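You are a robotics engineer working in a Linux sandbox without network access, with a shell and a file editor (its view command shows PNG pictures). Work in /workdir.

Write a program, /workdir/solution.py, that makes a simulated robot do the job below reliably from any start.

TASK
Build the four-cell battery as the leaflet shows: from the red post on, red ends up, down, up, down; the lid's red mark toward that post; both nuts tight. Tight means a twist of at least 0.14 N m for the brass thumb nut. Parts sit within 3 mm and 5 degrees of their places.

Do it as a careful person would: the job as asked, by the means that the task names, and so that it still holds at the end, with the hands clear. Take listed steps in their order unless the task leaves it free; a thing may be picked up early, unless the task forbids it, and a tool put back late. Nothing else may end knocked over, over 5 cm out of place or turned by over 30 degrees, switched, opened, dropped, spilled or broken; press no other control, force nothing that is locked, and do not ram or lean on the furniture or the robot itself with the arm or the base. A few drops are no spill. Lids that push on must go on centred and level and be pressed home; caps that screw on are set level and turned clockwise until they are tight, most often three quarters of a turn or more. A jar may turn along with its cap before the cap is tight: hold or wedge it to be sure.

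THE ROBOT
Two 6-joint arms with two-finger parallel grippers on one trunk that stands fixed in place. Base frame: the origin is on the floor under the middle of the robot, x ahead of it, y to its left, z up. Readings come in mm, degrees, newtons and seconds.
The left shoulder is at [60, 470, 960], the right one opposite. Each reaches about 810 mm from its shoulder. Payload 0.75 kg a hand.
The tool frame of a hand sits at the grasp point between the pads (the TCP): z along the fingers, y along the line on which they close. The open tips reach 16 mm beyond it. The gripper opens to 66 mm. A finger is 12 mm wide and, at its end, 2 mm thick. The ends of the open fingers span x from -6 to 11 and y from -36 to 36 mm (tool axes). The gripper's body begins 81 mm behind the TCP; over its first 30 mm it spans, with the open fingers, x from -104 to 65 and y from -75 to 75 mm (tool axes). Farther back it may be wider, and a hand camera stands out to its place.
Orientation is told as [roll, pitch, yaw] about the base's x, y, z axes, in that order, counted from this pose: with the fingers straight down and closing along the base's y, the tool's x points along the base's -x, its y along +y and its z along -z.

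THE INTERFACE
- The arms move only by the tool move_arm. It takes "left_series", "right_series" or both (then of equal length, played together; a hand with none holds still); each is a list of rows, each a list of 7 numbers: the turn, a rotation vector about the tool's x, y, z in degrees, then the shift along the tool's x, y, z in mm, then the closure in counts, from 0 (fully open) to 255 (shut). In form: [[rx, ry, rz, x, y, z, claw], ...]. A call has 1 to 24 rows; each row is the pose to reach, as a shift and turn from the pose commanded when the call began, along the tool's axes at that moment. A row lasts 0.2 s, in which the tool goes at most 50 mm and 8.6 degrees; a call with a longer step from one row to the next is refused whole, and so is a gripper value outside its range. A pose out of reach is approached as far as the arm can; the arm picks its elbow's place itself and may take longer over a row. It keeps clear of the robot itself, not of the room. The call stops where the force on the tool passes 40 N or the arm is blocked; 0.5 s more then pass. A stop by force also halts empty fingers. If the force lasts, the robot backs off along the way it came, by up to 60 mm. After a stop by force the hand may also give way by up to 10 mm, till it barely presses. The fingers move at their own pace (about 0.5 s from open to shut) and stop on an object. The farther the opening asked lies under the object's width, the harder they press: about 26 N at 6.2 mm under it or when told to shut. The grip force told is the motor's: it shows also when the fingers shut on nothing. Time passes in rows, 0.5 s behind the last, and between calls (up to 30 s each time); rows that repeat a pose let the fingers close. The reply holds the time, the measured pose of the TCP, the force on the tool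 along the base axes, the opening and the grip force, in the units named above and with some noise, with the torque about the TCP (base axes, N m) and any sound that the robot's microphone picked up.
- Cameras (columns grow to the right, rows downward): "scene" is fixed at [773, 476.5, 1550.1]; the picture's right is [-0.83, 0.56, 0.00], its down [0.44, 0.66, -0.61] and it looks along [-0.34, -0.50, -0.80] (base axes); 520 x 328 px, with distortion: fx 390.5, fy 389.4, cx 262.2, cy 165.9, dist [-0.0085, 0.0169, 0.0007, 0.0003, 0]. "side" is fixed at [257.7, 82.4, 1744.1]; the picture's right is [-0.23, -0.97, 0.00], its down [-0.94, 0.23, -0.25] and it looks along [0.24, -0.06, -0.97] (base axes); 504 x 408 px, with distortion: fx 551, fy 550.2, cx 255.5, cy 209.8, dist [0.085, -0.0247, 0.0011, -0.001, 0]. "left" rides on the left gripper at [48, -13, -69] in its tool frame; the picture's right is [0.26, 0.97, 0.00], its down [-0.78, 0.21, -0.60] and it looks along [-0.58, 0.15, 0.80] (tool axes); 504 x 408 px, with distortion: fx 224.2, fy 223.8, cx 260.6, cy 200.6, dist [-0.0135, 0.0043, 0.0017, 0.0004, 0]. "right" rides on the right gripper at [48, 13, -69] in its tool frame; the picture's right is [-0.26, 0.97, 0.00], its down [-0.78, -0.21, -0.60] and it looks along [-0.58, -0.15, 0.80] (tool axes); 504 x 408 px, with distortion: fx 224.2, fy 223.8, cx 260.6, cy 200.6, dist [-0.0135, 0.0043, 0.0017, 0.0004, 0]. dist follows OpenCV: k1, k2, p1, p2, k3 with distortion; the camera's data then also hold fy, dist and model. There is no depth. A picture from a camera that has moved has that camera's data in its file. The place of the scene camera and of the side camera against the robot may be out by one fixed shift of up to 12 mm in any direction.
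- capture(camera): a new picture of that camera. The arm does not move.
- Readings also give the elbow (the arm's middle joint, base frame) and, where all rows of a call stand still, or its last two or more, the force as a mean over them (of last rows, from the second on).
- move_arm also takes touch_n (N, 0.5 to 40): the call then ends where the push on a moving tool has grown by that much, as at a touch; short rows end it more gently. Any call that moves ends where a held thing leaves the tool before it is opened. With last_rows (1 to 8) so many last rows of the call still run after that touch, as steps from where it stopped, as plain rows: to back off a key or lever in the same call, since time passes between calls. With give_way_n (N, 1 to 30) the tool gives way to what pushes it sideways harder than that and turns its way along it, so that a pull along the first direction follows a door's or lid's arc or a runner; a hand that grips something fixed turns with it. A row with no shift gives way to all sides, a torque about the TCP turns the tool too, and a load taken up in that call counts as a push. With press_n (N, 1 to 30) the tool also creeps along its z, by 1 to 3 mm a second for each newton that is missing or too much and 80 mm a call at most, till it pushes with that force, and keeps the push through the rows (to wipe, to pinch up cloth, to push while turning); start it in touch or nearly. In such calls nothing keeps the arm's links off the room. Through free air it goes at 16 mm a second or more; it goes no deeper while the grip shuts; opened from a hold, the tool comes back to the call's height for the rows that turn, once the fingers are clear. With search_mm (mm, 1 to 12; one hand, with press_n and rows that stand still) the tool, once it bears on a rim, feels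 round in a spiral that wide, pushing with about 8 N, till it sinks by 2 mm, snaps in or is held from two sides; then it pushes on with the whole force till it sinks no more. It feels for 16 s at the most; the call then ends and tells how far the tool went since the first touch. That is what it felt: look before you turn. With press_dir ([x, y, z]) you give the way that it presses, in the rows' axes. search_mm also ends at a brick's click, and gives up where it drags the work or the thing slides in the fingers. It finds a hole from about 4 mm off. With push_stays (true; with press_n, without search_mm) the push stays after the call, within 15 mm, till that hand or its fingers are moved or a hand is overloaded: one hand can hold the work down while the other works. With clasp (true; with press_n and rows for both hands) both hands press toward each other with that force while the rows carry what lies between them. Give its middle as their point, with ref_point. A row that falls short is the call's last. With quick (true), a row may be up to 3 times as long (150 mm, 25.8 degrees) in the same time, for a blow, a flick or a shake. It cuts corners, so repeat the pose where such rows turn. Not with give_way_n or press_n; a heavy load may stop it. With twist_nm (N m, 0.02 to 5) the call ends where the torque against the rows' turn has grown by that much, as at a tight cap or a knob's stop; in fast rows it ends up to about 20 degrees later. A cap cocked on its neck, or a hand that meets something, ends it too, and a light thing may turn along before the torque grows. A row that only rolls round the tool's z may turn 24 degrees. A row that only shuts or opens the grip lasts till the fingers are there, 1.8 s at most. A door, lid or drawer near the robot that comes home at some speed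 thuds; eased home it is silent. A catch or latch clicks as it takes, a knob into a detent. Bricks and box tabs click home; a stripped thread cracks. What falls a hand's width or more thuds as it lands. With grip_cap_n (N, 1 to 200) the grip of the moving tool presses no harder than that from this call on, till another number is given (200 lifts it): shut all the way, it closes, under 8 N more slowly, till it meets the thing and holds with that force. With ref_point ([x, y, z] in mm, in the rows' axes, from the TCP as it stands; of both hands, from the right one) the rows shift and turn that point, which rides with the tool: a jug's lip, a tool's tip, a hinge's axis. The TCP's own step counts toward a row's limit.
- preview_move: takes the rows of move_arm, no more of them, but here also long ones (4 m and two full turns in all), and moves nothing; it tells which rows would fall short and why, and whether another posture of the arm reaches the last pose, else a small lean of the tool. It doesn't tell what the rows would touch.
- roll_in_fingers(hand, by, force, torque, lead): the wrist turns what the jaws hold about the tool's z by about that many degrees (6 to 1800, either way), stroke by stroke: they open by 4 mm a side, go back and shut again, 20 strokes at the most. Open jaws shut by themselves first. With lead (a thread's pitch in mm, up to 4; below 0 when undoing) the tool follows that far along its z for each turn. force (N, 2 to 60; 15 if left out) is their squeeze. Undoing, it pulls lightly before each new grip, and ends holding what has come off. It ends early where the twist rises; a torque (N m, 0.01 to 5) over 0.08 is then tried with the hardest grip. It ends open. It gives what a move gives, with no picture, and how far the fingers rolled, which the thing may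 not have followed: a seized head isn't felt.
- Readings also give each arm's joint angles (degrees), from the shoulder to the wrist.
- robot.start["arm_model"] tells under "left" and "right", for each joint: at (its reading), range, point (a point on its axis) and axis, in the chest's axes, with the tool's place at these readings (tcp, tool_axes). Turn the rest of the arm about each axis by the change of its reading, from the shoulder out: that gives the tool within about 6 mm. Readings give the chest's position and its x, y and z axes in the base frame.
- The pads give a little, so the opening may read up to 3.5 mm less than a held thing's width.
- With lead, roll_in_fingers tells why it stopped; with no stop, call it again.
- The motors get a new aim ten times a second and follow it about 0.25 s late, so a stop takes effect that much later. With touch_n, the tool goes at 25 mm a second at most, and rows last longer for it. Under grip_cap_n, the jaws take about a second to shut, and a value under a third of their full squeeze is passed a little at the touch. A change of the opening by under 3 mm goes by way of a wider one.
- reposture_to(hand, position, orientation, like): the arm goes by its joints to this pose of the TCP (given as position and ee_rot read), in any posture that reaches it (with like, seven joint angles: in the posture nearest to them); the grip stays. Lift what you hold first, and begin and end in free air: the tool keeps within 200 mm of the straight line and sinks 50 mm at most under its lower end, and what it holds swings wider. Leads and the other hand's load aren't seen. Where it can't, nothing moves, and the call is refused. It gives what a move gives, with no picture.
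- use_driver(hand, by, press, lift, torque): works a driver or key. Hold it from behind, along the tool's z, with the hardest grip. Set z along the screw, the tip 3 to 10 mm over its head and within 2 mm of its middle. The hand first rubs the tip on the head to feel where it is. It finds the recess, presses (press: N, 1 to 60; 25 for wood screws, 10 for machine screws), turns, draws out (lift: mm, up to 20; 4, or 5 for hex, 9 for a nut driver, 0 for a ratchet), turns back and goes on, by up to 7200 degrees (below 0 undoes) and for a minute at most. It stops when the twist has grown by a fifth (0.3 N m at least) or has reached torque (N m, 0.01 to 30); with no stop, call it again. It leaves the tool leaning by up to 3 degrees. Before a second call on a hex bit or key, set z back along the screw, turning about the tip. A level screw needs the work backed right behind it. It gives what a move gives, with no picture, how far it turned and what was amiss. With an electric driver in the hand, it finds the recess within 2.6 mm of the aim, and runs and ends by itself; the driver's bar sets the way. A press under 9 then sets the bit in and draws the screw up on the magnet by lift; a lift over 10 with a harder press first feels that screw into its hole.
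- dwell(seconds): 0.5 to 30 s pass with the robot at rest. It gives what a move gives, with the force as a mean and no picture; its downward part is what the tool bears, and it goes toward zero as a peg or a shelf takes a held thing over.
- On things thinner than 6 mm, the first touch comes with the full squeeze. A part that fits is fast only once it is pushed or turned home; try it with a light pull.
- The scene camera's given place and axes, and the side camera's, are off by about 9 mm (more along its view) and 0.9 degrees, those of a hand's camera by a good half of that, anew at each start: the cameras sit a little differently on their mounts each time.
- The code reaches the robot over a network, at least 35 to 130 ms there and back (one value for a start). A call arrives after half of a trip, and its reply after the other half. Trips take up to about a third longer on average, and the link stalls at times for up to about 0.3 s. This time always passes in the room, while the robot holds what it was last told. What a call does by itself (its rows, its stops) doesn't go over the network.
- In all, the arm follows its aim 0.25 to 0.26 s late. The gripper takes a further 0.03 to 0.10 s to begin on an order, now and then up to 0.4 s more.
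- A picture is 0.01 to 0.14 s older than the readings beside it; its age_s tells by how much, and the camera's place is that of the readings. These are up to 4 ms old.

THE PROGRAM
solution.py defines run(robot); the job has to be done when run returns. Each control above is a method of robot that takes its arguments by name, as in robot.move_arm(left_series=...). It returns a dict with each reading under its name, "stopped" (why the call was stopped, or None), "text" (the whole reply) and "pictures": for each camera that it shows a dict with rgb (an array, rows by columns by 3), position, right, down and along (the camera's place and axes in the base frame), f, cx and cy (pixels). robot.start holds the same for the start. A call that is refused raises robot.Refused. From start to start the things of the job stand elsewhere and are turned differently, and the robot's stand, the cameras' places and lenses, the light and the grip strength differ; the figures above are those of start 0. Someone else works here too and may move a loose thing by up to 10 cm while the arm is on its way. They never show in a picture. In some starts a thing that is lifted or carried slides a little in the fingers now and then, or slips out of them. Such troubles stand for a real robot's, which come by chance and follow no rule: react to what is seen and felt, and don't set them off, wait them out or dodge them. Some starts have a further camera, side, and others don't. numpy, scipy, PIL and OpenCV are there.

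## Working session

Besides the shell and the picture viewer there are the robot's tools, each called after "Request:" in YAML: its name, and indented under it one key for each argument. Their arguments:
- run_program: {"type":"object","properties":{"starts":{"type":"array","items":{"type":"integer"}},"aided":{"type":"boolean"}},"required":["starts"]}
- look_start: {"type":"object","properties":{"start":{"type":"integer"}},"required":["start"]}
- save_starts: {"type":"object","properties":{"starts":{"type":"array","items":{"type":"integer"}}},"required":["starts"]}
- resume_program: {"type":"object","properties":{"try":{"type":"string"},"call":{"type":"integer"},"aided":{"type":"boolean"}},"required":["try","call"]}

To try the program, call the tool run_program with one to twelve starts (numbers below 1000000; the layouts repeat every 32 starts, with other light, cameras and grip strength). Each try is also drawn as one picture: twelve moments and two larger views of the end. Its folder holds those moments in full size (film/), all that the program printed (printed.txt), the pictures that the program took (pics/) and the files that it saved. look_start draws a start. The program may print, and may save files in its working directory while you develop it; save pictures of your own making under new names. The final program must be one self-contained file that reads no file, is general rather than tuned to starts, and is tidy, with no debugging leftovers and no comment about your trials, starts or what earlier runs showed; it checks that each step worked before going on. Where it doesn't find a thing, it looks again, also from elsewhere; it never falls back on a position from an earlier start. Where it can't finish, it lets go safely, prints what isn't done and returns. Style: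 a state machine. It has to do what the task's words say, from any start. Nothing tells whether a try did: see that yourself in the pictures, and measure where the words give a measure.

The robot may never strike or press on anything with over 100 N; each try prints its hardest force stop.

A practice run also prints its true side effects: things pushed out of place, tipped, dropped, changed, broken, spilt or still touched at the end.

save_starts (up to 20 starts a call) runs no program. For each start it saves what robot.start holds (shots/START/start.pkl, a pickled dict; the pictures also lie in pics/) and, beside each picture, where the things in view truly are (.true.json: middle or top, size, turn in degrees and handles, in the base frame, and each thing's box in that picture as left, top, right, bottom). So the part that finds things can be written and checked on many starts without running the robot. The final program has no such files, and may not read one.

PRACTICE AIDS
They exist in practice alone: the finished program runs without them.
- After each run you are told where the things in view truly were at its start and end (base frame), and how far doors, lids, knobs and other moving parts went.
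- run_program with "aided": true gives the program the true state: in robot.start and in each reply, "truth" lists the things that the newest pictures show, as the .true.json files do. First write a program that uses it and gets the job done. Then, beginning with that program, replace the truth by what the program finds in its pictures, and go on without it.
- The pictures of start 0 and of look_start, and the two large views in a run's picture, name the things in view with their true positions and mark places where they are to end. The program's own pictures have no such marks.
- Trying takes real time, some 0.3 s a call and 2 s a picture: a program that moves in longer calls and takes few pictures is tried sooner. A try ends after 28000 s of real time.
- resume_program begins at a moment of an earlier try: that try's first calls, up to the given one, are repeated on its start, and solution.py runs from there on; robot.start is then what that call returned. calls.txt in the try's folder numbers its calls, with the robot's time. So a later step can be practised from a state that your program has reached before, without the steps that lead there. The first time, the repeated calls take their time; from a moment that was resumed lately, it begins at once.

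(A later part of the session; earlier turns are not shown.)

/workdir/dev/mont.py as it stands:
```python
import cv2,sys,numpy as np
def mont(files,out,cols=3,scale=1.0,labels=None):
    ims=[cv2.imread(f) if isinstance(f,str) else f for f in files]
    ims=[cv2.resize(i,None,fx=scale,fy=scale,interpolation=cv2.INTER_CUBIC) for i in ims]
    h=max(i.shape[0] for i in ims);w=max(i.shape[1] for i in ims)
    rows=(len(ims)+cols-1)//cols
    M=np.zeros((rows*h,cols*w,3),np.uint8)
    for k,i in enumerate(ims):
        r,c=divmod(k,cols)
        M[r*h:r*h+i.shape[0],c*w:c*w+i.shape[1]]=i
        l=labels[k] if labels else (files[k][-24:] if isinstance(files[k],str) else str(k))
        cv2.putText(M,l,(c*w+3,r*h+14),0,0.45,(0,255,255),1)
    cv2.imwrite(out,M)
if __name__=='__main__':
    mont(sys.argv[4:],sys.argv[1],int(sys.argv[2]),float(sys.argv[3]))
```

View /workdir/pics/a.png

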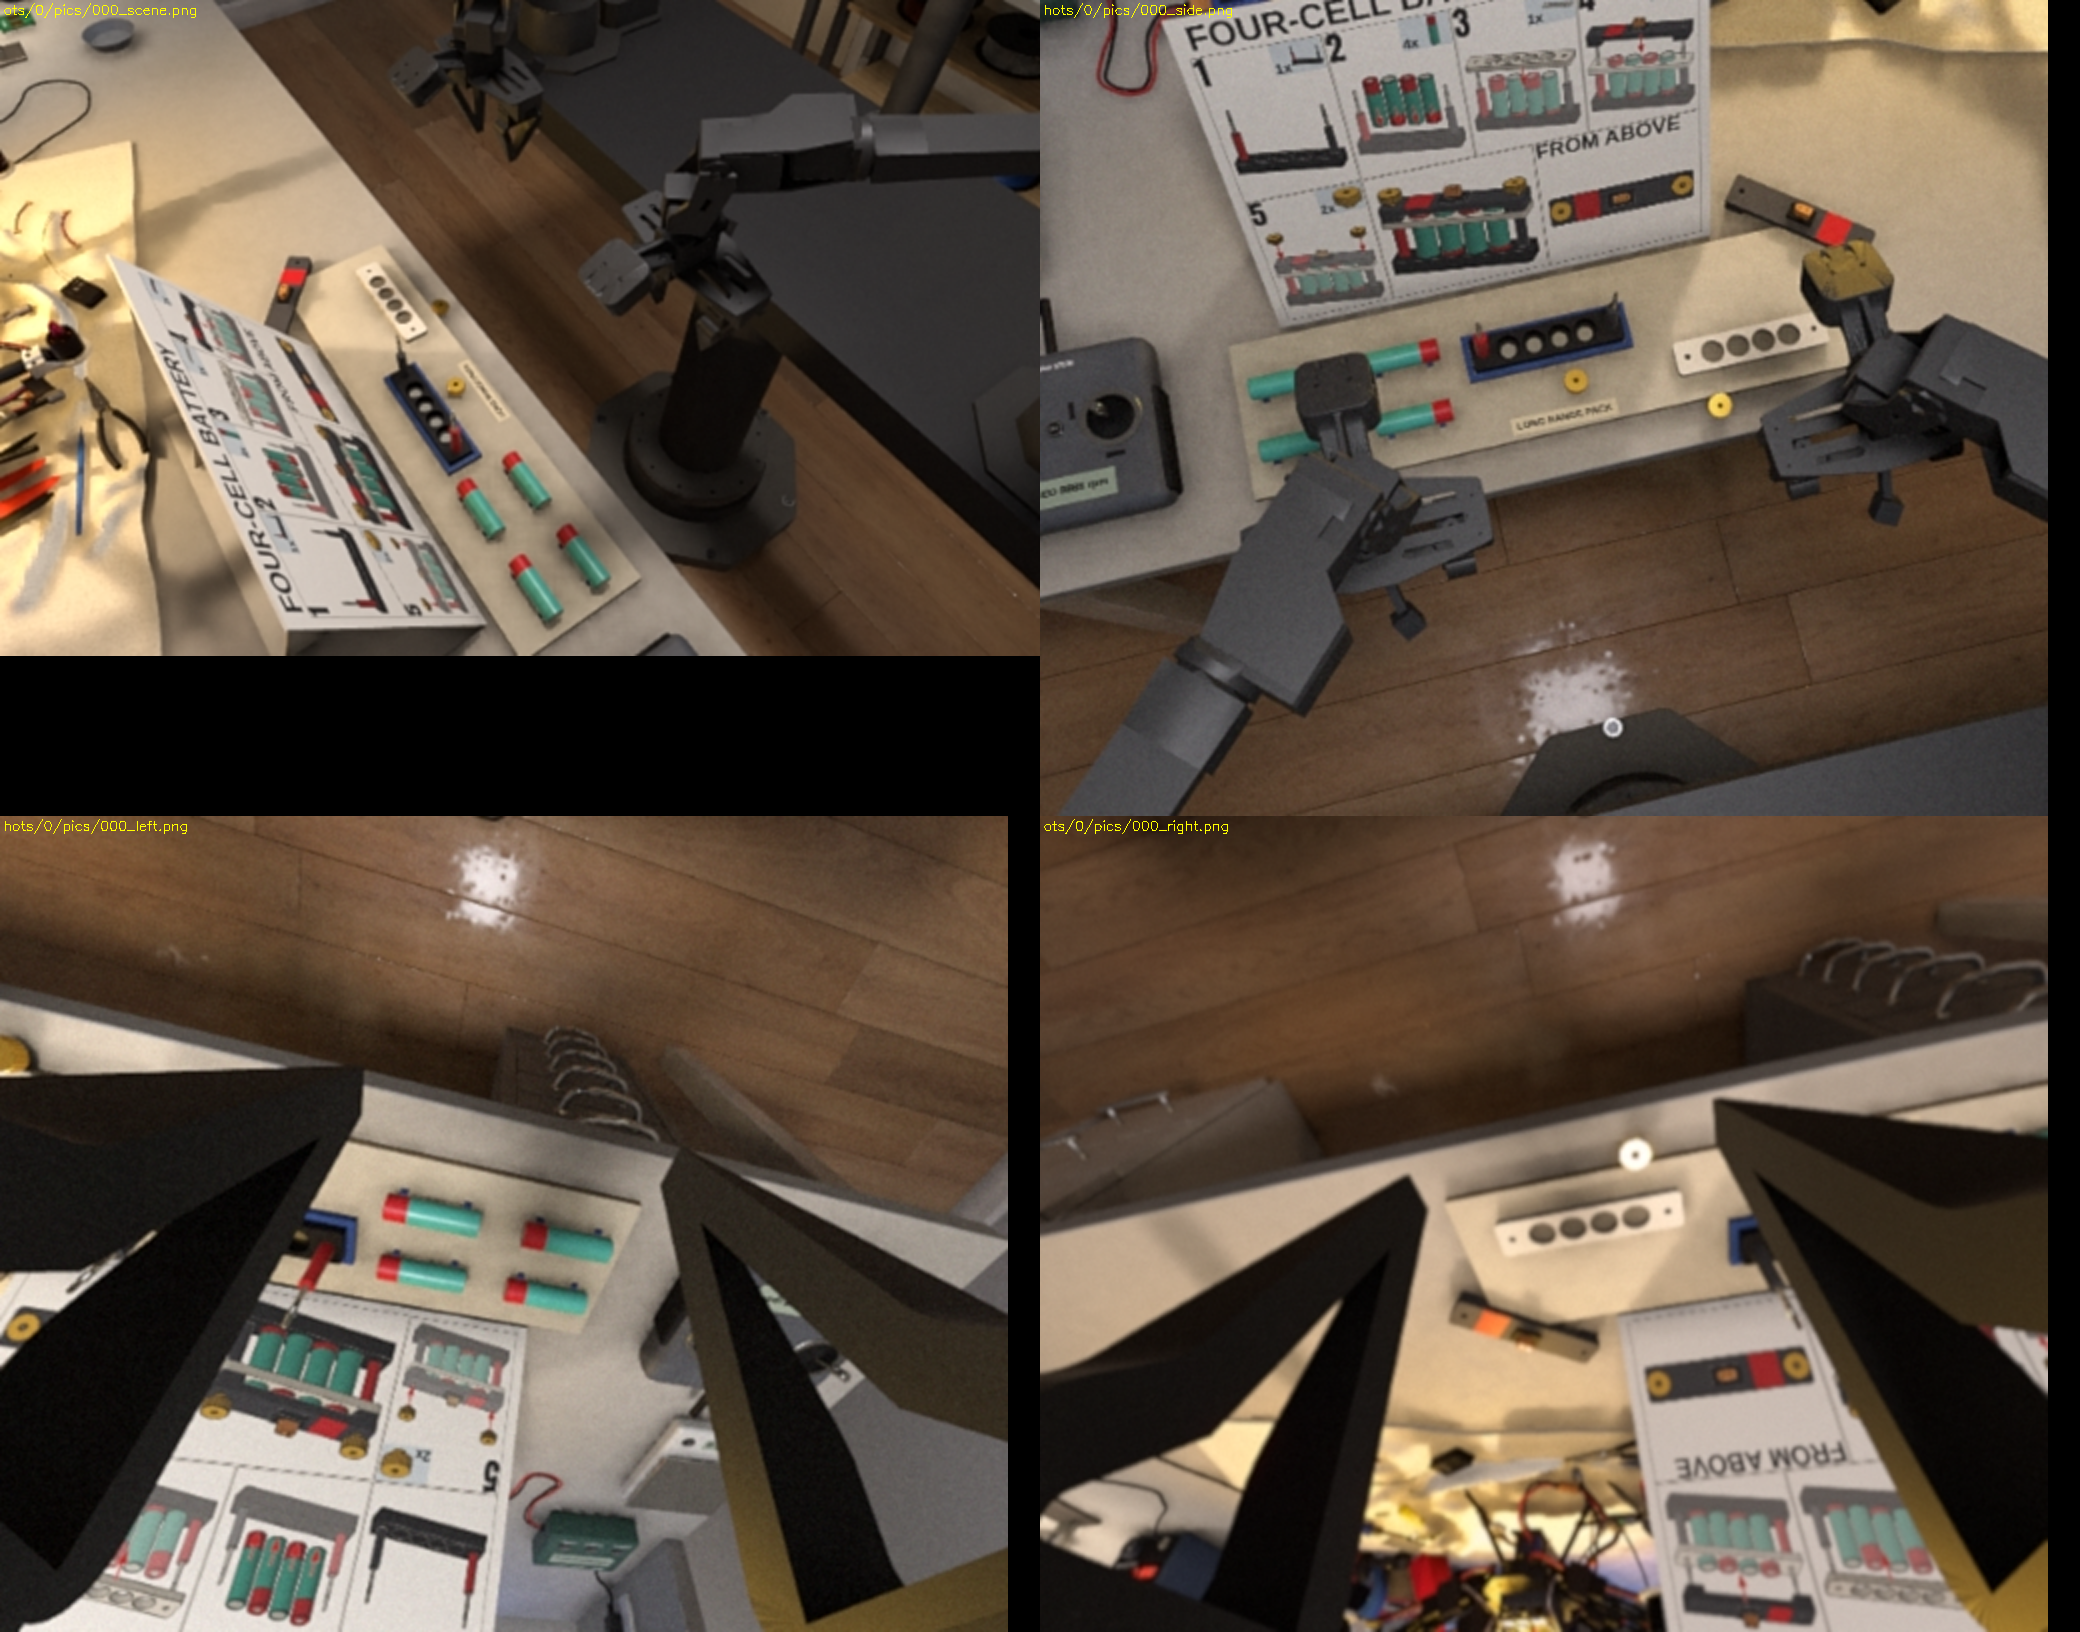

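```bash
cd /workdir; cat > dev/list2.py <<'E'
import json,glob,pickle,numpy as np
for s in range(32):
    seen={}
    for f in glob.glob(f'shots/{s}/pics/*.true.json'):
        for t in json.load(open(f))['things']:
            seen[(t['name'],tuple(t['centre']))]=t
    T=[seen[k] for k in sorted(seen)]
    h=[t for t in T if t['name']=='cell holder'][0]
    c=np.array(h['centre'])
    def r(t): 
        d=np.array(t['centre'])-c
        return f"({d[0]:.0f},{d[1]:.0f},z{t['centre'][2]:.0f} y{t['yaw']:.0f} t{t['tilt']})"
    cells=sorted((round(t['centre'][0]-c[0]),round(t['centre'][1]-c[1])) for t in T if t['name']=='teal cell')
    print(s,c[:2],h['yaw'],'N',*[r(t) for t in T if 'thumb' in t['name']],'L',*[r(t) for t in T if 'lid' in t['name']],'S',*[r(t) for t in T if 'spacer' in t['name']],'F',*[r(t) for t in T if 'leaflet' in t['name']], '' if cells==[(-45,135),(-45,240),(15,135),(15,240)] else cells)
E
python3 dev/list2.py; python3 dev/mont.py pics/a.png 4 1 shots/{1,2,3,4,5,6,7,8,11,12,13,16}/pics/000_side.png
```

```text
0 [585.  10.] -90.0 N (-95,-142,z758 y54 t16) (-45,-17,z766 y-42 t0) L (68,-266,z766 y51 t2) S (-45,-185,z763 y-90 t0) F (170,30,z883 y-90 t0) 
1 [485. -90.] -90.0 N (-111,62,z757 y163 t0) (-62,-11,z766 y73 t0) L (25,-185,z774 y-90 t0) S (-45,-185,z763 y-90 t0) F (170,30,z883 y-90 t0) 
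2 [485. -90.] -90.0 N (-113,-11,z757 y156 t0) (-74,-40,z766 y165 t0) L (25,-185,z774 y-90 t0) S (-70,-185,z763 y-70 t0) F (189,106,z883 y-95 t0) 
3 [435. -40.] -90.0 N (-95,-140,z758 y34 t17) (43,45,z766 y-26 t0) L (25,-185,z774 y-90 t0) S (-45,-185,z763 y-90 t0) F (171,34,z883 y-90 t0) 
4 [485. -40.] -90.0 N (-97,-144,z757 y62 t0) (45,-114,z766 y163 t0) L (54,-273,z770 y-93 t4) S (-45,-185,z763 y-90 t0) F (170,30,z883 y-90 t0) 
5 [485. -40.] -90.0 N (-84,129,z766 y115 t0) (-32,-127,z766 y61 t0) L (25,-185,z774 y-90 t0) S (-73,-259,z763 y-106 t0) F (170,30,z883 y-90 t0) 
6 [535.  60.] -90.0 N (-96,-173,z757 y67 t0) (-51,15,z766 y-119 t0) L (25,-185,z774 y-90 t0) S (-45,-185,z763 y-90 t0) F (170,30,z883 y-90 t0) 
7 [535.  10.] -90.0 N (-113,-143,z757 y-89 t0) (-44,0,z766 y76 t0) L (25,-185,z774 y-90 t0) S (-47,-209,z763 y113 t0) F (170,30,z883 y-90 t0) 
8 [485. -90.] -90.0 N (-97,223,z757 y-13 t0) (-93,-257,z760 y36 t59) L (25,-185,z774 y-90 t0) S (-79,-150,z763 y-109 t0) F (170,30,z883 y-90 t0) 
9 [535. -40.] -90.0 N (-106,49,z757 y110 t0) (-59,-14,z766 y31 t0) L (25,-185,z774 y-90 t0) S (-45,-185,z763 y-90 t0) F (170,30,z883 y-90 t0) 
10 [585.  10.] -90.0 N (-112,163,z757 y178 t0) (-63,13,z766 y104 t0) L (12,-162,z774 y93 t0) S (-73,-211,z763 y107 t0) F (170,30,z883 y-90 t0) 
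11 [535. -40.] -90.0 N (-83,78,z766 y-11 t0) (74,-247,z758 y-65 t18) L (-35,-271,z774 y-156 t0) S (-90,-124,z761 y-85 t20) F (170,30,z883 y-90 t0) 
12 [535.  10.] -90.0 N (-18,-282,z766 y-83 t0) (-18,-153,z766 y-7 t0) L (25,-185,z774 y-90 t0) S (-94,-63,z761 y-103 t13) F (170,30,z883 y-90 t0) 
13 [535. -90.] -90.0 N (-102,-110,z757 y-165 t0) (-25,-104,z766 y123 t0) L (67,-275,z770 y-58 t4) S (-46,-210,z763 y-96 t0) F (170,30,z883 y-90 t0) 
14 [485.  10.] -90.0 N (-108,-59,z757 y-43 t0) (126,-221,z757 y-18 t0) L (33,-206,z774 y83 t0) S (-51,-218,z763 y-74 t0) F (170,30,z883 y-90 t0) 
15 [485.  10.] -90.0 N (-100,72,z757 y-166 t0) (-44,-16,z766 y42 t0) L (25,-185,z774 y-90 t0) S (-57,-196,z763 y73 t0) F (170,30,z883 y-90 t0) 
16 [535.  10.] -90.0 N (-122,-7,z757 y81 t180) (43,-7,z766 y58 t0) L (25,-185,z774 y-90 t0) S (-68,-248,z763 y-127 t0) F (170,30,z883 y-90 t0) 
17 [435. -40.] -90.0 N (-103,221,z757 y86 t0) (-12,-139,z766 y-33 t0) L (42,-196,z774 y-90 t0) S (-71,-260,z763 y-81 t0) F (170,30,z883 y-90 t0) 
18 [585.  10.] -90.0 N (-93,120,z760 y-102 t53) (-58,57,z766 y59 t0) L (84,-306,z765 y-109 t0) S (-75,-186,z763 y73 t0) F (170,30,z883 y-90 t0) 
19 [535.  10.] -90.0 N (-82,97,z766 y144 t0) (-62,14,z766 y52 t0) L (25,-185,z774 y-90 t0) S (-45,-185,z763 y-90 t0) F (170,30,z883 y-90 t0) 
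20 [485. -90.] -90.0 N (-118,123,z757 y58 t180) (-92,-2,z758 y153 t21) L (25,-185,z774 y-90 t0) S (-27,-253,z763 y-85 t0) F (170,30,z883 y-90 t0) 
21 [535.  10.] -90.0 N (-113,-138,z757 y-179 t0) (52,-278,z766 y14 t0) L (-89,-257,z770 y94 t4) S (-24,-267,z763 y91 t0) F (170,30,z883 y-90 t0) 
22 [435.  10.] -90.0 N (-99,149,z760 y97 t90) (-61,18,z766 y-13 t0) L (25,-185,z774 y-90 t0) S (-50,-269,z763 y-70 t0) F (170,30,z883 y-90 t0) 
23 [485.  10.] -90.0 N (-96,-79,z757 y-176 t0) (-53,36,z766 y83 t0) L (25,-185,z774 y-90 t0) S (-72,-185,z763 y-94 t0) F (180,118,z883 y-89 t0) 
24 [485.  10.] -90.0 N (-97,-109,z757 y41 t0) (-96,213,z757 y-160 t0) L (25,-185,z774 y-90 t0) S (-45,-185,z763 y-90 t0) F (180,106,z883 y-89 t0) 
25 [585. -40.] -90.0 N (-109,105,z757 y-122 t0) (-96,-246,z757 y-147 t0) L (24,-200,z774 y-86 t0) S (-45,-185,z763 y-90 t0) F (170,30,z883 y-90 t0) 
26 [ 435. -140.] -90.0 N (-113,-117,z757 y-81 t0) (-58,-5,z766 y-111 t0) L (39,-269,z770 y83 t4) S (-45,-185,z763 y-90 t0) F (170,30,z883 y-90 t0) 
27 [435. -90.] -90.0 N (-106,110,z757 y-106 t0) (-83,26,z766 y8 t0) L (-84,-74,z770 y109 t4) S (-59,-237,z763 y-93 t0) F (171,45,z883 y-90 t0) 
28 [485.  10.] -90.0 N (-113,-215,z757 y-41 t0) (-97,132,z760 y-89 t90) L (25,-185,z774 y-90 t0) S (-45,-185,z763 y-90 t0) F (170,30,z883 y-90 t0) 
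29 [485.  10.] -90.0 N (-105,24,z757 y-48 t0) (-50,62,z766 y-39 t0) L (25,-185,z774 y-90 t0) S (-68,-240,z763 y71 t0) F (170,30,z883 y-90 t0) 
30 [485. -90.] -90.0 N (-107,44,z757 y-74 t0) (-99,-42,z760 y-84 t90) L (25,-185,z774 y-90 t0) S (-45,-185,z763 y-90 t0) F (170,30,z883 y-90 t0) 
31 [ 535. -140.] -90.0 N (-119,145,z757 y101 t180) (-97,185,z759 y-79 t40) L (25,-185,z774 y-90 t0) S (-45,-185,z763 y-90 t0) F (170,30,z883 y-90 t0) 
```

View /workdir/pics/a.png

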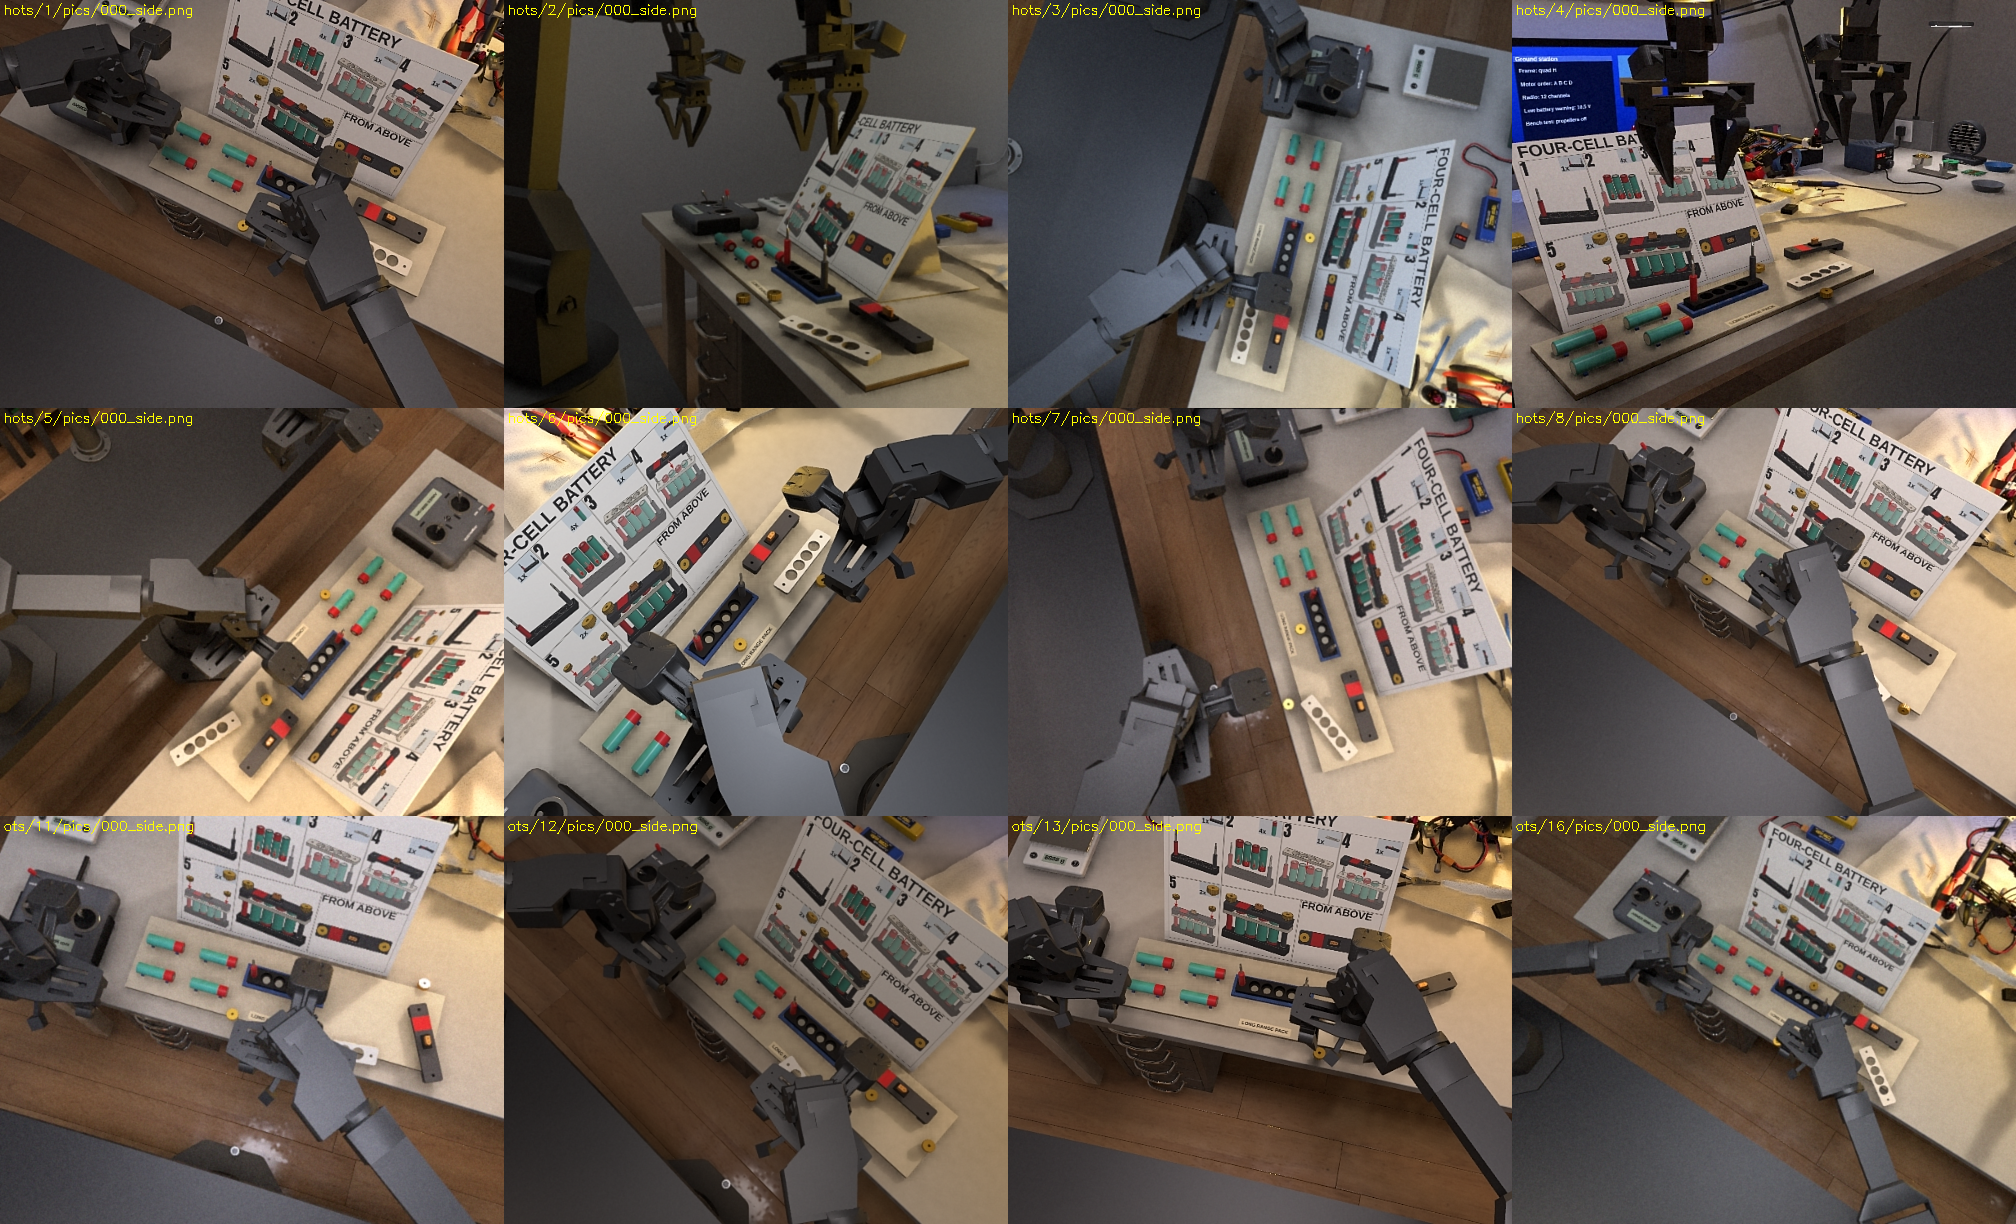

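```bash
cd /workdir; cat > dev/base0.py <<'E'
import numpy as np, cv2, json, pickle, time
from scipy.spatial.transform import Rotation as Rot
R0=np.diag([-1.,1,-1])
def rpy2R(r): return Rot.from_euler('xyz',r,degrees=True).as_matrix()@R0
def R2rpy(R): return Rot.from_matrix(R@R0).as_euler('xyz',degrees=True)
def rv(R): return np.degrees(Rot.from_matrix(R).as_rotvec())
def Rv(v): return Rot.from_rotvec(np.radians(v)).as_matrix()
class Arm:
    def __init__(s,robot,h):
        s.r=robot;s.h=h;s.last=robot.start
        s.cp=np.array(s.last[h+'_position']);s.cR=rpy2R(s.last[h+'_ee_rot']);s.claw=0
    @property
    def p(s): return np.array(s.last[s.h+'_position'])
    @property
    def R(s): return rpy2R(s.last[s.h+'_ee_rot'])
    def go(s,p,R,step=35,ang=8,hold=0,claw=None,**kw):
        if claw is not None: s.claw=claw
        p=np.array(p,float)
        while True:
            d=s.cR.T@(p-s.cp);w=rv(s.cR.T@R)
            n=max(1,int(np.ceil(max(np.linalg.norm(d)/step,np.linalg.norm(w)/ang))))
            m=min(n,24-hold)
            rows=[[*(w*(i+1)/n),*(d*(i+1)/n),s.claw] for i in range(m)]
            if m==n: rows+=[rows[-1]]*hold
            s.last=s.r.move_arm(**{s.h+'_series':[[float(x) for x in r] for r in rows]},**kw)
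            s.cp=s.cp+s.cR@(d*m/n);s.cR=s.cR@Rv(w*m/n)
            if m==n or s.last['stopped']: break
        return s.last
    def rep(s,tag=''):
        print(tag,s.h,'t',s.last['time'],'err',np.round(s.p-s.cp,1),np.round(rv(s.R@s.cR.T),1),'F',s.last[s.h+'_force'],'q',s.last[s.h+'_joint angles'],s.last['stopped'])
def truth(st,name): return [t for t in st['truth'] if t['name']==name]
E
cat dev/base0.py > solution.py; cat >> solution.py <<'E'
def run(robot):
    st=robot.start
    print(type(st['truth']), str(st['truth'])[:300])
    T=st['truth'] if isinstance(st['truth'],list) else st['truth']['things']
    H=np.array([t for t in T if t['name']=='cell holder'][0]['centre']);H[2]=759
    L=Arm(robot,'left');Rr=Arm(robot,'right')
    log=[]
    def snap(a):
        r=robot.capture(camera=a.h); log.append({k:v for k,v in r.items()}); return r
    t=time.time()
    r=Rr.go([350,-300,1000],rpy2R([0,0,0]));print(r['text'],list(r),list(r.get('pictures',{})),time.time()-t);Rr.rep()
    for p,o in [([-40,0,200],[0,0,0]),([-30,0,130],[0,0,0]),([-60,0,130],[0,15,0]),([-10,0,130],[0,30,0]),([-50,180,100],[0,0,0]),([-40,135,50],[0,0,0]),([-40,135,150],[0,0,0])]:
        L.go(H+p,rpy2R(o));L.rep();r=snap(L)
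    print(r['text'])
    L.go([350,300,1000],rpy2R([0,0,0]));L.rep()
    for p,o in [([-30,-185,150],[0,0,0]),([-30,-185,70],[0,0,0]),([-40,-185,70],[0,15,0]),([-110,62,100],[0,0,0]),([-110,62,35],[0,0,0]),([-130,62,35],[0,-25,0])]:
        Rr.go(H+p,rpy2R(o));Rr.rep();snap(Rr)
    Rr.go([350,-300,1000],rpy2R([0,0,0]))
    for c in (60,120,180,255):
        Rr.go(Rr.cp,Rr.cR,claw=c,hold=3);print(c,Rr.last['right_opening'],Rr.last['right_gripper_force']);snap(Rr)
    pickle.dump(log,open('log.pkl','wb'))
E
```

```text
(no output)
```

Request:
run_program:
  starts: [1]
  aided: true

```text
start 1: the program ran to its end; ended at 31 s after 37 calls; force stops 0; side effects: none; picture: runs/003_start1/film.png
truly, at the start (base frame, mm): teal cell middle [440.0, 150.0, 769.0], turned 0.0 degrees; teal cell middle [440.0, 45.0, 769.0], turned 0.0 degrees; teal cell middle [500.0, 150.0, 769.0], turned 0.0 degrees; teal cell middle [500.0, 45.0, 769.0], turned 0.0 degrees; white spacer middle [440.0, -275.0, 763.0], turned -90.0 degrees; grey contact lid middle [510.0, -275.0, 774.0], turned -90.0 degrees; brass thumb nut middle [423.0, -101.0, 766.0], turned 73.0 degrees; brass thumb nut middle [374.0, -28.0, 757.0], turned 163.0 degrees; roll stick middle [495.0, 302.0, 816.0], turned to -0.0 degrees (shut -25.0, open 25.0); cell holder middle [485.0, -90.0, 807.0], turned -90.0 degrees; transmitter power button middle [495.0, 350.0, 792.0], slid to -0.0 (shut 0.0, open 2.0); cream pack board middle [475.0, -90.0, 758.0], turned -90.0 degrees; radio transmitter middle [518.0, 350.0, 771.0], turned -90.0 degrees; throttle stick middle [483.0, 398.0, 813.0], turned to -25.0 degrees (shut -25.0, open 25.0); arming switch middle [550.0, 418.0, 806.0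], turned to -25.0 degrees (shut -25.0, open 25.0); cell leaflet middle [655.0, -60.0, 883.0], turned -90.0 degrees
truly, at the end (base frame, mm): teal cell middle [440.0, 150.0, 769.0], turned 0.0 degrees; teal cell middle [440.0, 45.0, 769.0], turned 0.0 degrees; teal cell middle [500.0, 150.0, 769.0], turned 0.0 degrees; teal cell middle [500.0, 45.0, 769.0], turned 0.0 degrees; white spacer middle [440.0, -275.0, 763.0], turned -90.0 degrees; grey contact lid middle [510.0, -275.0, 774.0], turned -90.0 degrees; brass thumb nut middle [423.0, -101.0, 766.0], turned 73.0 degrees; brass thumb nut middle [374.0, -28.0, 757.0], turned 163.0 degrees; throttle stick middle [483.0, 398.0, 813.0], turned to -25.0 degrees (shut -25.0, open 25.0); transmitter power button middle [495.0, 350.0, 792.0], slid to -0.0 (shut 0.0, open 2.0); roll stick middle [495.0, 302.0, 816.0], turned to -0.0 degrees (shut -25.0, open 25.0); radio transmitter middle [518.0, 350.0, 771.0], turned -90.0 degrees; cell holder middle [485.0, -90.0, 807.0], turned -90.0 degrees; cream pack board middle [475.0, -90.0, 758.0], turned -90.0 degrees; arming switch middle [550.0, 418.0, 806.0], turned to -25.0 degrees (shut -25.0, open 25.0); cell leaflet middle [655.0, -60.0, 883.0], turned -90.0 degrees
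truly, parts that move: roll stick turns from -25 (shut) to 25 (open) degrees: -0 at the start, -0 to -0 on the way, -0 at the end; transmitter power button slides from 0 (shut) to 2 (open) mm: -0 at the start, -0 to -0 on the way, -0 at the end; throttle stick turns from -25 (shut) to 25 (open) degrees: -25 at the start, -25 to -25 on the way, -25 at the end; arming switch turns from -25 (shut) to 25 (open) degrees: -25 at the start, -25 to -25 on the way, -25 at the end; tare button slides from 0 (shut) to 2 (open) mm: -0 at the start, -0 to -0 on the way, -0 at the end; motor bell turns from 0 (shut) to 360 (open) degrees: 0 at the start, 0 to 0 on the way, 0 at the end
45.7, 1262.0]
right joints allow a turn about the tool's z of: [140.0, -200.0]
chest position: [-0.1, 0.0, 959.9]
chest axes: [[1.0, 0.0, 0.0], [0.0, 1.0, 0.0], [0.0, 0.0, 1.0]] ['stopped', 'text', 'time', 'left_position', 'left_ee_rot', 'left_force', 'left_wrist_torque', 'left_opening', 'left_gripper_force', 'left_joint angles', 'left_elbow', 'right_position', 'right_ee_rot', 'right_force', 'right_wrist_torque', 'right_opening', 'right_gripper_force', 'right_joint angles', 'right_elbow', "right joints allow a turn about the tool's z of", 'chest position', 'chest axes', 'truth', 'pictures'] [] 0.7606830596923828
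 right t 1.6 err [ 0.3  0.6 -3.1] [-0.4  0.5  0.2] F [5.1, 2.6, 1.1] q [30.5, -2.5, 0.0, 105.1, 0.0, 78.1, 30.2] None
 left t 3.3 err [-28.5 119.    9.7] [ 0.1  0.2 -0.1] F [-3.0, 5.0, -1.3] q [51.0, 55.6, 0.0, 17.4, 0.1, 107.3, 50.9] None
 left t 4.5 err [-32.  118.7  -1.3] [ 1.1  1.  -0. ] F [7.3, -9.0, 0.3] q [50.5, 53.5, 0.0, 37.0, 0.1, 90.9, 50.5] None
 left t 5.5 err [-29.1 118.9   9.6] [ 0.6 -0.2 -0.4] F [-5.3, 6.9, -0.8] q [48.9, 60.3, 0.0, 23.0, 11.2, 106.7, 50.9] None
 left t 6.3 err [-77.6 118.4   9.9] [  0.2 -14.2  -0.3] F [-4.9, 5.3, 0.0] q [48.5, 63.7, 0.0, 16.5, 12.4, 110.2, 51.5] None
 left t 8.5 err [-69.8 118.7  -3.1] [  0.8 -13.   -0.2] F [3.4, -4.6, -2.6] q [45.4, 14.7, 0.0, 113.2, -14.0, 44.2, 54.4] None
 left t 9.5 err [-59.4 125.2   6.4] [  0.2 -13.5  -0.1] F [-2.3, 2.9, 0.8] q [47.1, 25.5, 0.0, 105.2, -15.2, 41.3, 57.8] None
 left t 10.7 err [-81.7 124.2  -7.5] [  0.9 -13.1  -0.1] F [0.1, 0.1, -3.1] q [49.6, 14.5, 0.0, 103.2, -12.8, 55.0, 56.2] None
taken
 left t 13.2 err [-97.7 119.3 -22.5] [ -0.5 -14.2  -0.2] F [2.8, -1.9, 1.4] q [18.8, -39.0, 0.0, 140.5, -4.4, 65.0, 19.9] None
 right t 14.7 err [-5.  -0.9  0.9] [0.1 0.4 0.1] F [-4.1, -2.1, -1.3] q [26.4, 20.0, 0.0, 91.9, 0.3, 68.5, 26.1] None
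 right t 16.0 err [1.6 2.6 5.4] [ 0.5 -0.4  0. ] F [1.0, -0.1, 2.4] q [26.3, 27.3, 0.0, 96.1, 0.4, 56.1, 26.0] None
 right t 17.1 err [-1.6  1.3  2. ] [ 0.5 -0.2  0.3] F [-5.5, -1.8, 0.9] q [24.2, 34.0, 0.0, 86.2, 6.6, 73.2, 21.1] None
 right t 19.3 err [-0.9  0.   1.7] [0.1 0.3 0.2] F [-4.7, -7.3, -0.5] q [54.5, 44.2, 0.0, 60.0, 0.4, 75.9, 54.2] None
 right t 20.3 err [2.  2.6 7.2] [ 0.3 -0.2  0.2] F [1.0, 1.3, 1.3] q [54.5, 49.1, 0.0, 62.5, 0.0, 68.1, 54.2] None
 right t 21.8 err [-1.  -0.7 -9.9] [-1.1  0.7 -0.3] F [3.2, 6.6, -4.1] q [64.6, 42.9, 0.0, 82.3, -30.2, 49.1, 83.5] None
60 49.9 0.1
120 35.0 0.2
180 18.9 0.1
255 0.0 25.0
```

```bash
cd /workdir; ls runs/003_start1 runs/003_start1/pics | head -40; head -c 2200 runs/003_start1/printed.txt; echo; head -12 runs/003_start1/calls.txt; python3 dev/mont.py pics/a.png 4 1 $(ls runs/003_start1/pics/*.png | tail -17 | head -16)
```

```text
runs/003_start1:
calls.txt
film
film.png
log.pkl
pics
printed.txt
solution.py

runs/003_start1/pics:
000_left.json
000_left.png
000_right.json
000_right.png
000_scene.json
000_scene.png
000_side.json
000_side.png
003_left.json
003_left.png
005_left.json
005_left.png
008_left.json
008_left.png
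010_left.json
010_left.png
012_left.json
012_left.png
014_left.json
014_left.png
017_left.json
017_left.png
020_right.json
020_right.png
023_right.json
023_right.png
025_right.json
025_right.png
027_right.json
027_right.png
<class 'list'> [{'name': 'teal cell', 'centre': [440.0, 150.0, 769.0], 'size': [21.0, 21.0, 70.0], 'yaw': 0.0, 'tilt': 90, 'foot_top_z': [759.0, 780.0]}, {'name': 'teal cell', 'centre': [440.0, 45.0, 769.0], 'size': [21.0, 21.0, 70.0], 'yaw': 0.0, 'tilt': 90, 'foot_top_z': [759.0, 780.0]}, {'name': 'teal cell', 'c
time: 1.6
left_position: [386.9, 153.5, 975.5]
left_ee_rot: [0.5, 0.8, -0.3]
left_force: [-1.6, 0.8, -0.9]
left_wrist_torque: [0.0, -0.1, -0.02]
left_opening: 66.0
left_gripper_force: 0.0
left_joint angles: [44.0, 20.7, 0.0, 77.9, 0.3, 82.4, 43.6]
left_elbow: [175.8, 358.0, 1220.1]
right_position: [350.3, -299.4, 996.9]
right_ee_rot: [-0.4, 0.5, 0.2]
right_force: [5.1, 2.6, 1.1]
right_wrist_torque: [-0.07, 0.1, 0.03]
right_opening: 66.0
right_gripper_force: 0.0
right_joint angles: [30.5, -2.5, 0.0, 105.1, 0.0, 78.1, 30.2]
right_elbow: [100.2, -445.7, 1262.0]
right joints allow a turn about the tool's z of: [140.0, -200.0]
chest position: [-0.1, 0.0, 959.9]
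chest axes: [[1.0, 0.0, 0.0], [0.0, 1.0, 0.0], [0.0, 0.0, 1.0]] ['stopped', 'text', 'time', 'left_position', 'left_ee_rot', 'left_force', 'left_wrist_torque', 'left_opening', 'left_gripper_force', 'left_joint angles', 'left_elbow', 'right_position', 'right_ee_rot', 'right_force', 'right_wrist_torque', 'right_opening', 'right_gripper_force', 'right_joint angles', 'right_elbow', "right joints allow a turn about the tool's z of", 'chest position', 'chest axes', 'truth', 'pictures'] [] 0.7606830596923828
 right t 1.6 err [ 0.3  0.6 -3.1] [-0.4  0.5  0.2] F [5.1, 2.6, 1.1] q [30.5, -2.5, 0.0, 105.1, 0.0, 78.1, 30.2] None
 left t 3.3 err [-28.5 119.    9.7] [ 0.1  0.2 -0.1] F [-3.0, 5.0, -1.3] q [51.0, 55.6, 0.0, 17.4, 0.1, 107.3, 50.9] None
 left t 4.5 err [-32.  118.7  -1.3] [ 1.1  1.  -0. ] F [7.3, -9.0, 0.3] q [50.5, 53.5, 0.0, 37.0, 0.1, 90.9, 50.5] None
 left t 5.5 err [-29.1 118.9   9.6] [ 0.6 -0.2 -0.4] F [-5.3, 6.9, -0.8] q [48.9, 60.3, 0.0, 23.0, 11.2, 106.7, 50.9] None
 left t 6.3 err [-77.6 118.4   9.9] [  0.2 -14.2  -0.3] F [-4.9, 5.3, 0.0] q [48.5, 63.7, 0.0, 16.5, 12.4, 110.2, 51.5] None
 left t 8.5 err [-69.8 118.7  -3.1] [  0.8 -13.   -0.2] F [3.4, -4.6, -2.6] q [45.4, 14.7, 0.0, 113.2, -1
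1 1.6 s move_arm
2 3.3 s move_arm
3 3.3 s capture
4 4.5 s move_arm
5 4.5 s capture
6 5.5 s move_arm
7 5.6 s capture
8 6.3 s move_arm
9 6.4 s capture
10 8.5 s move_arm
11 8.6 s capture
12 9.5 s move_arm
```

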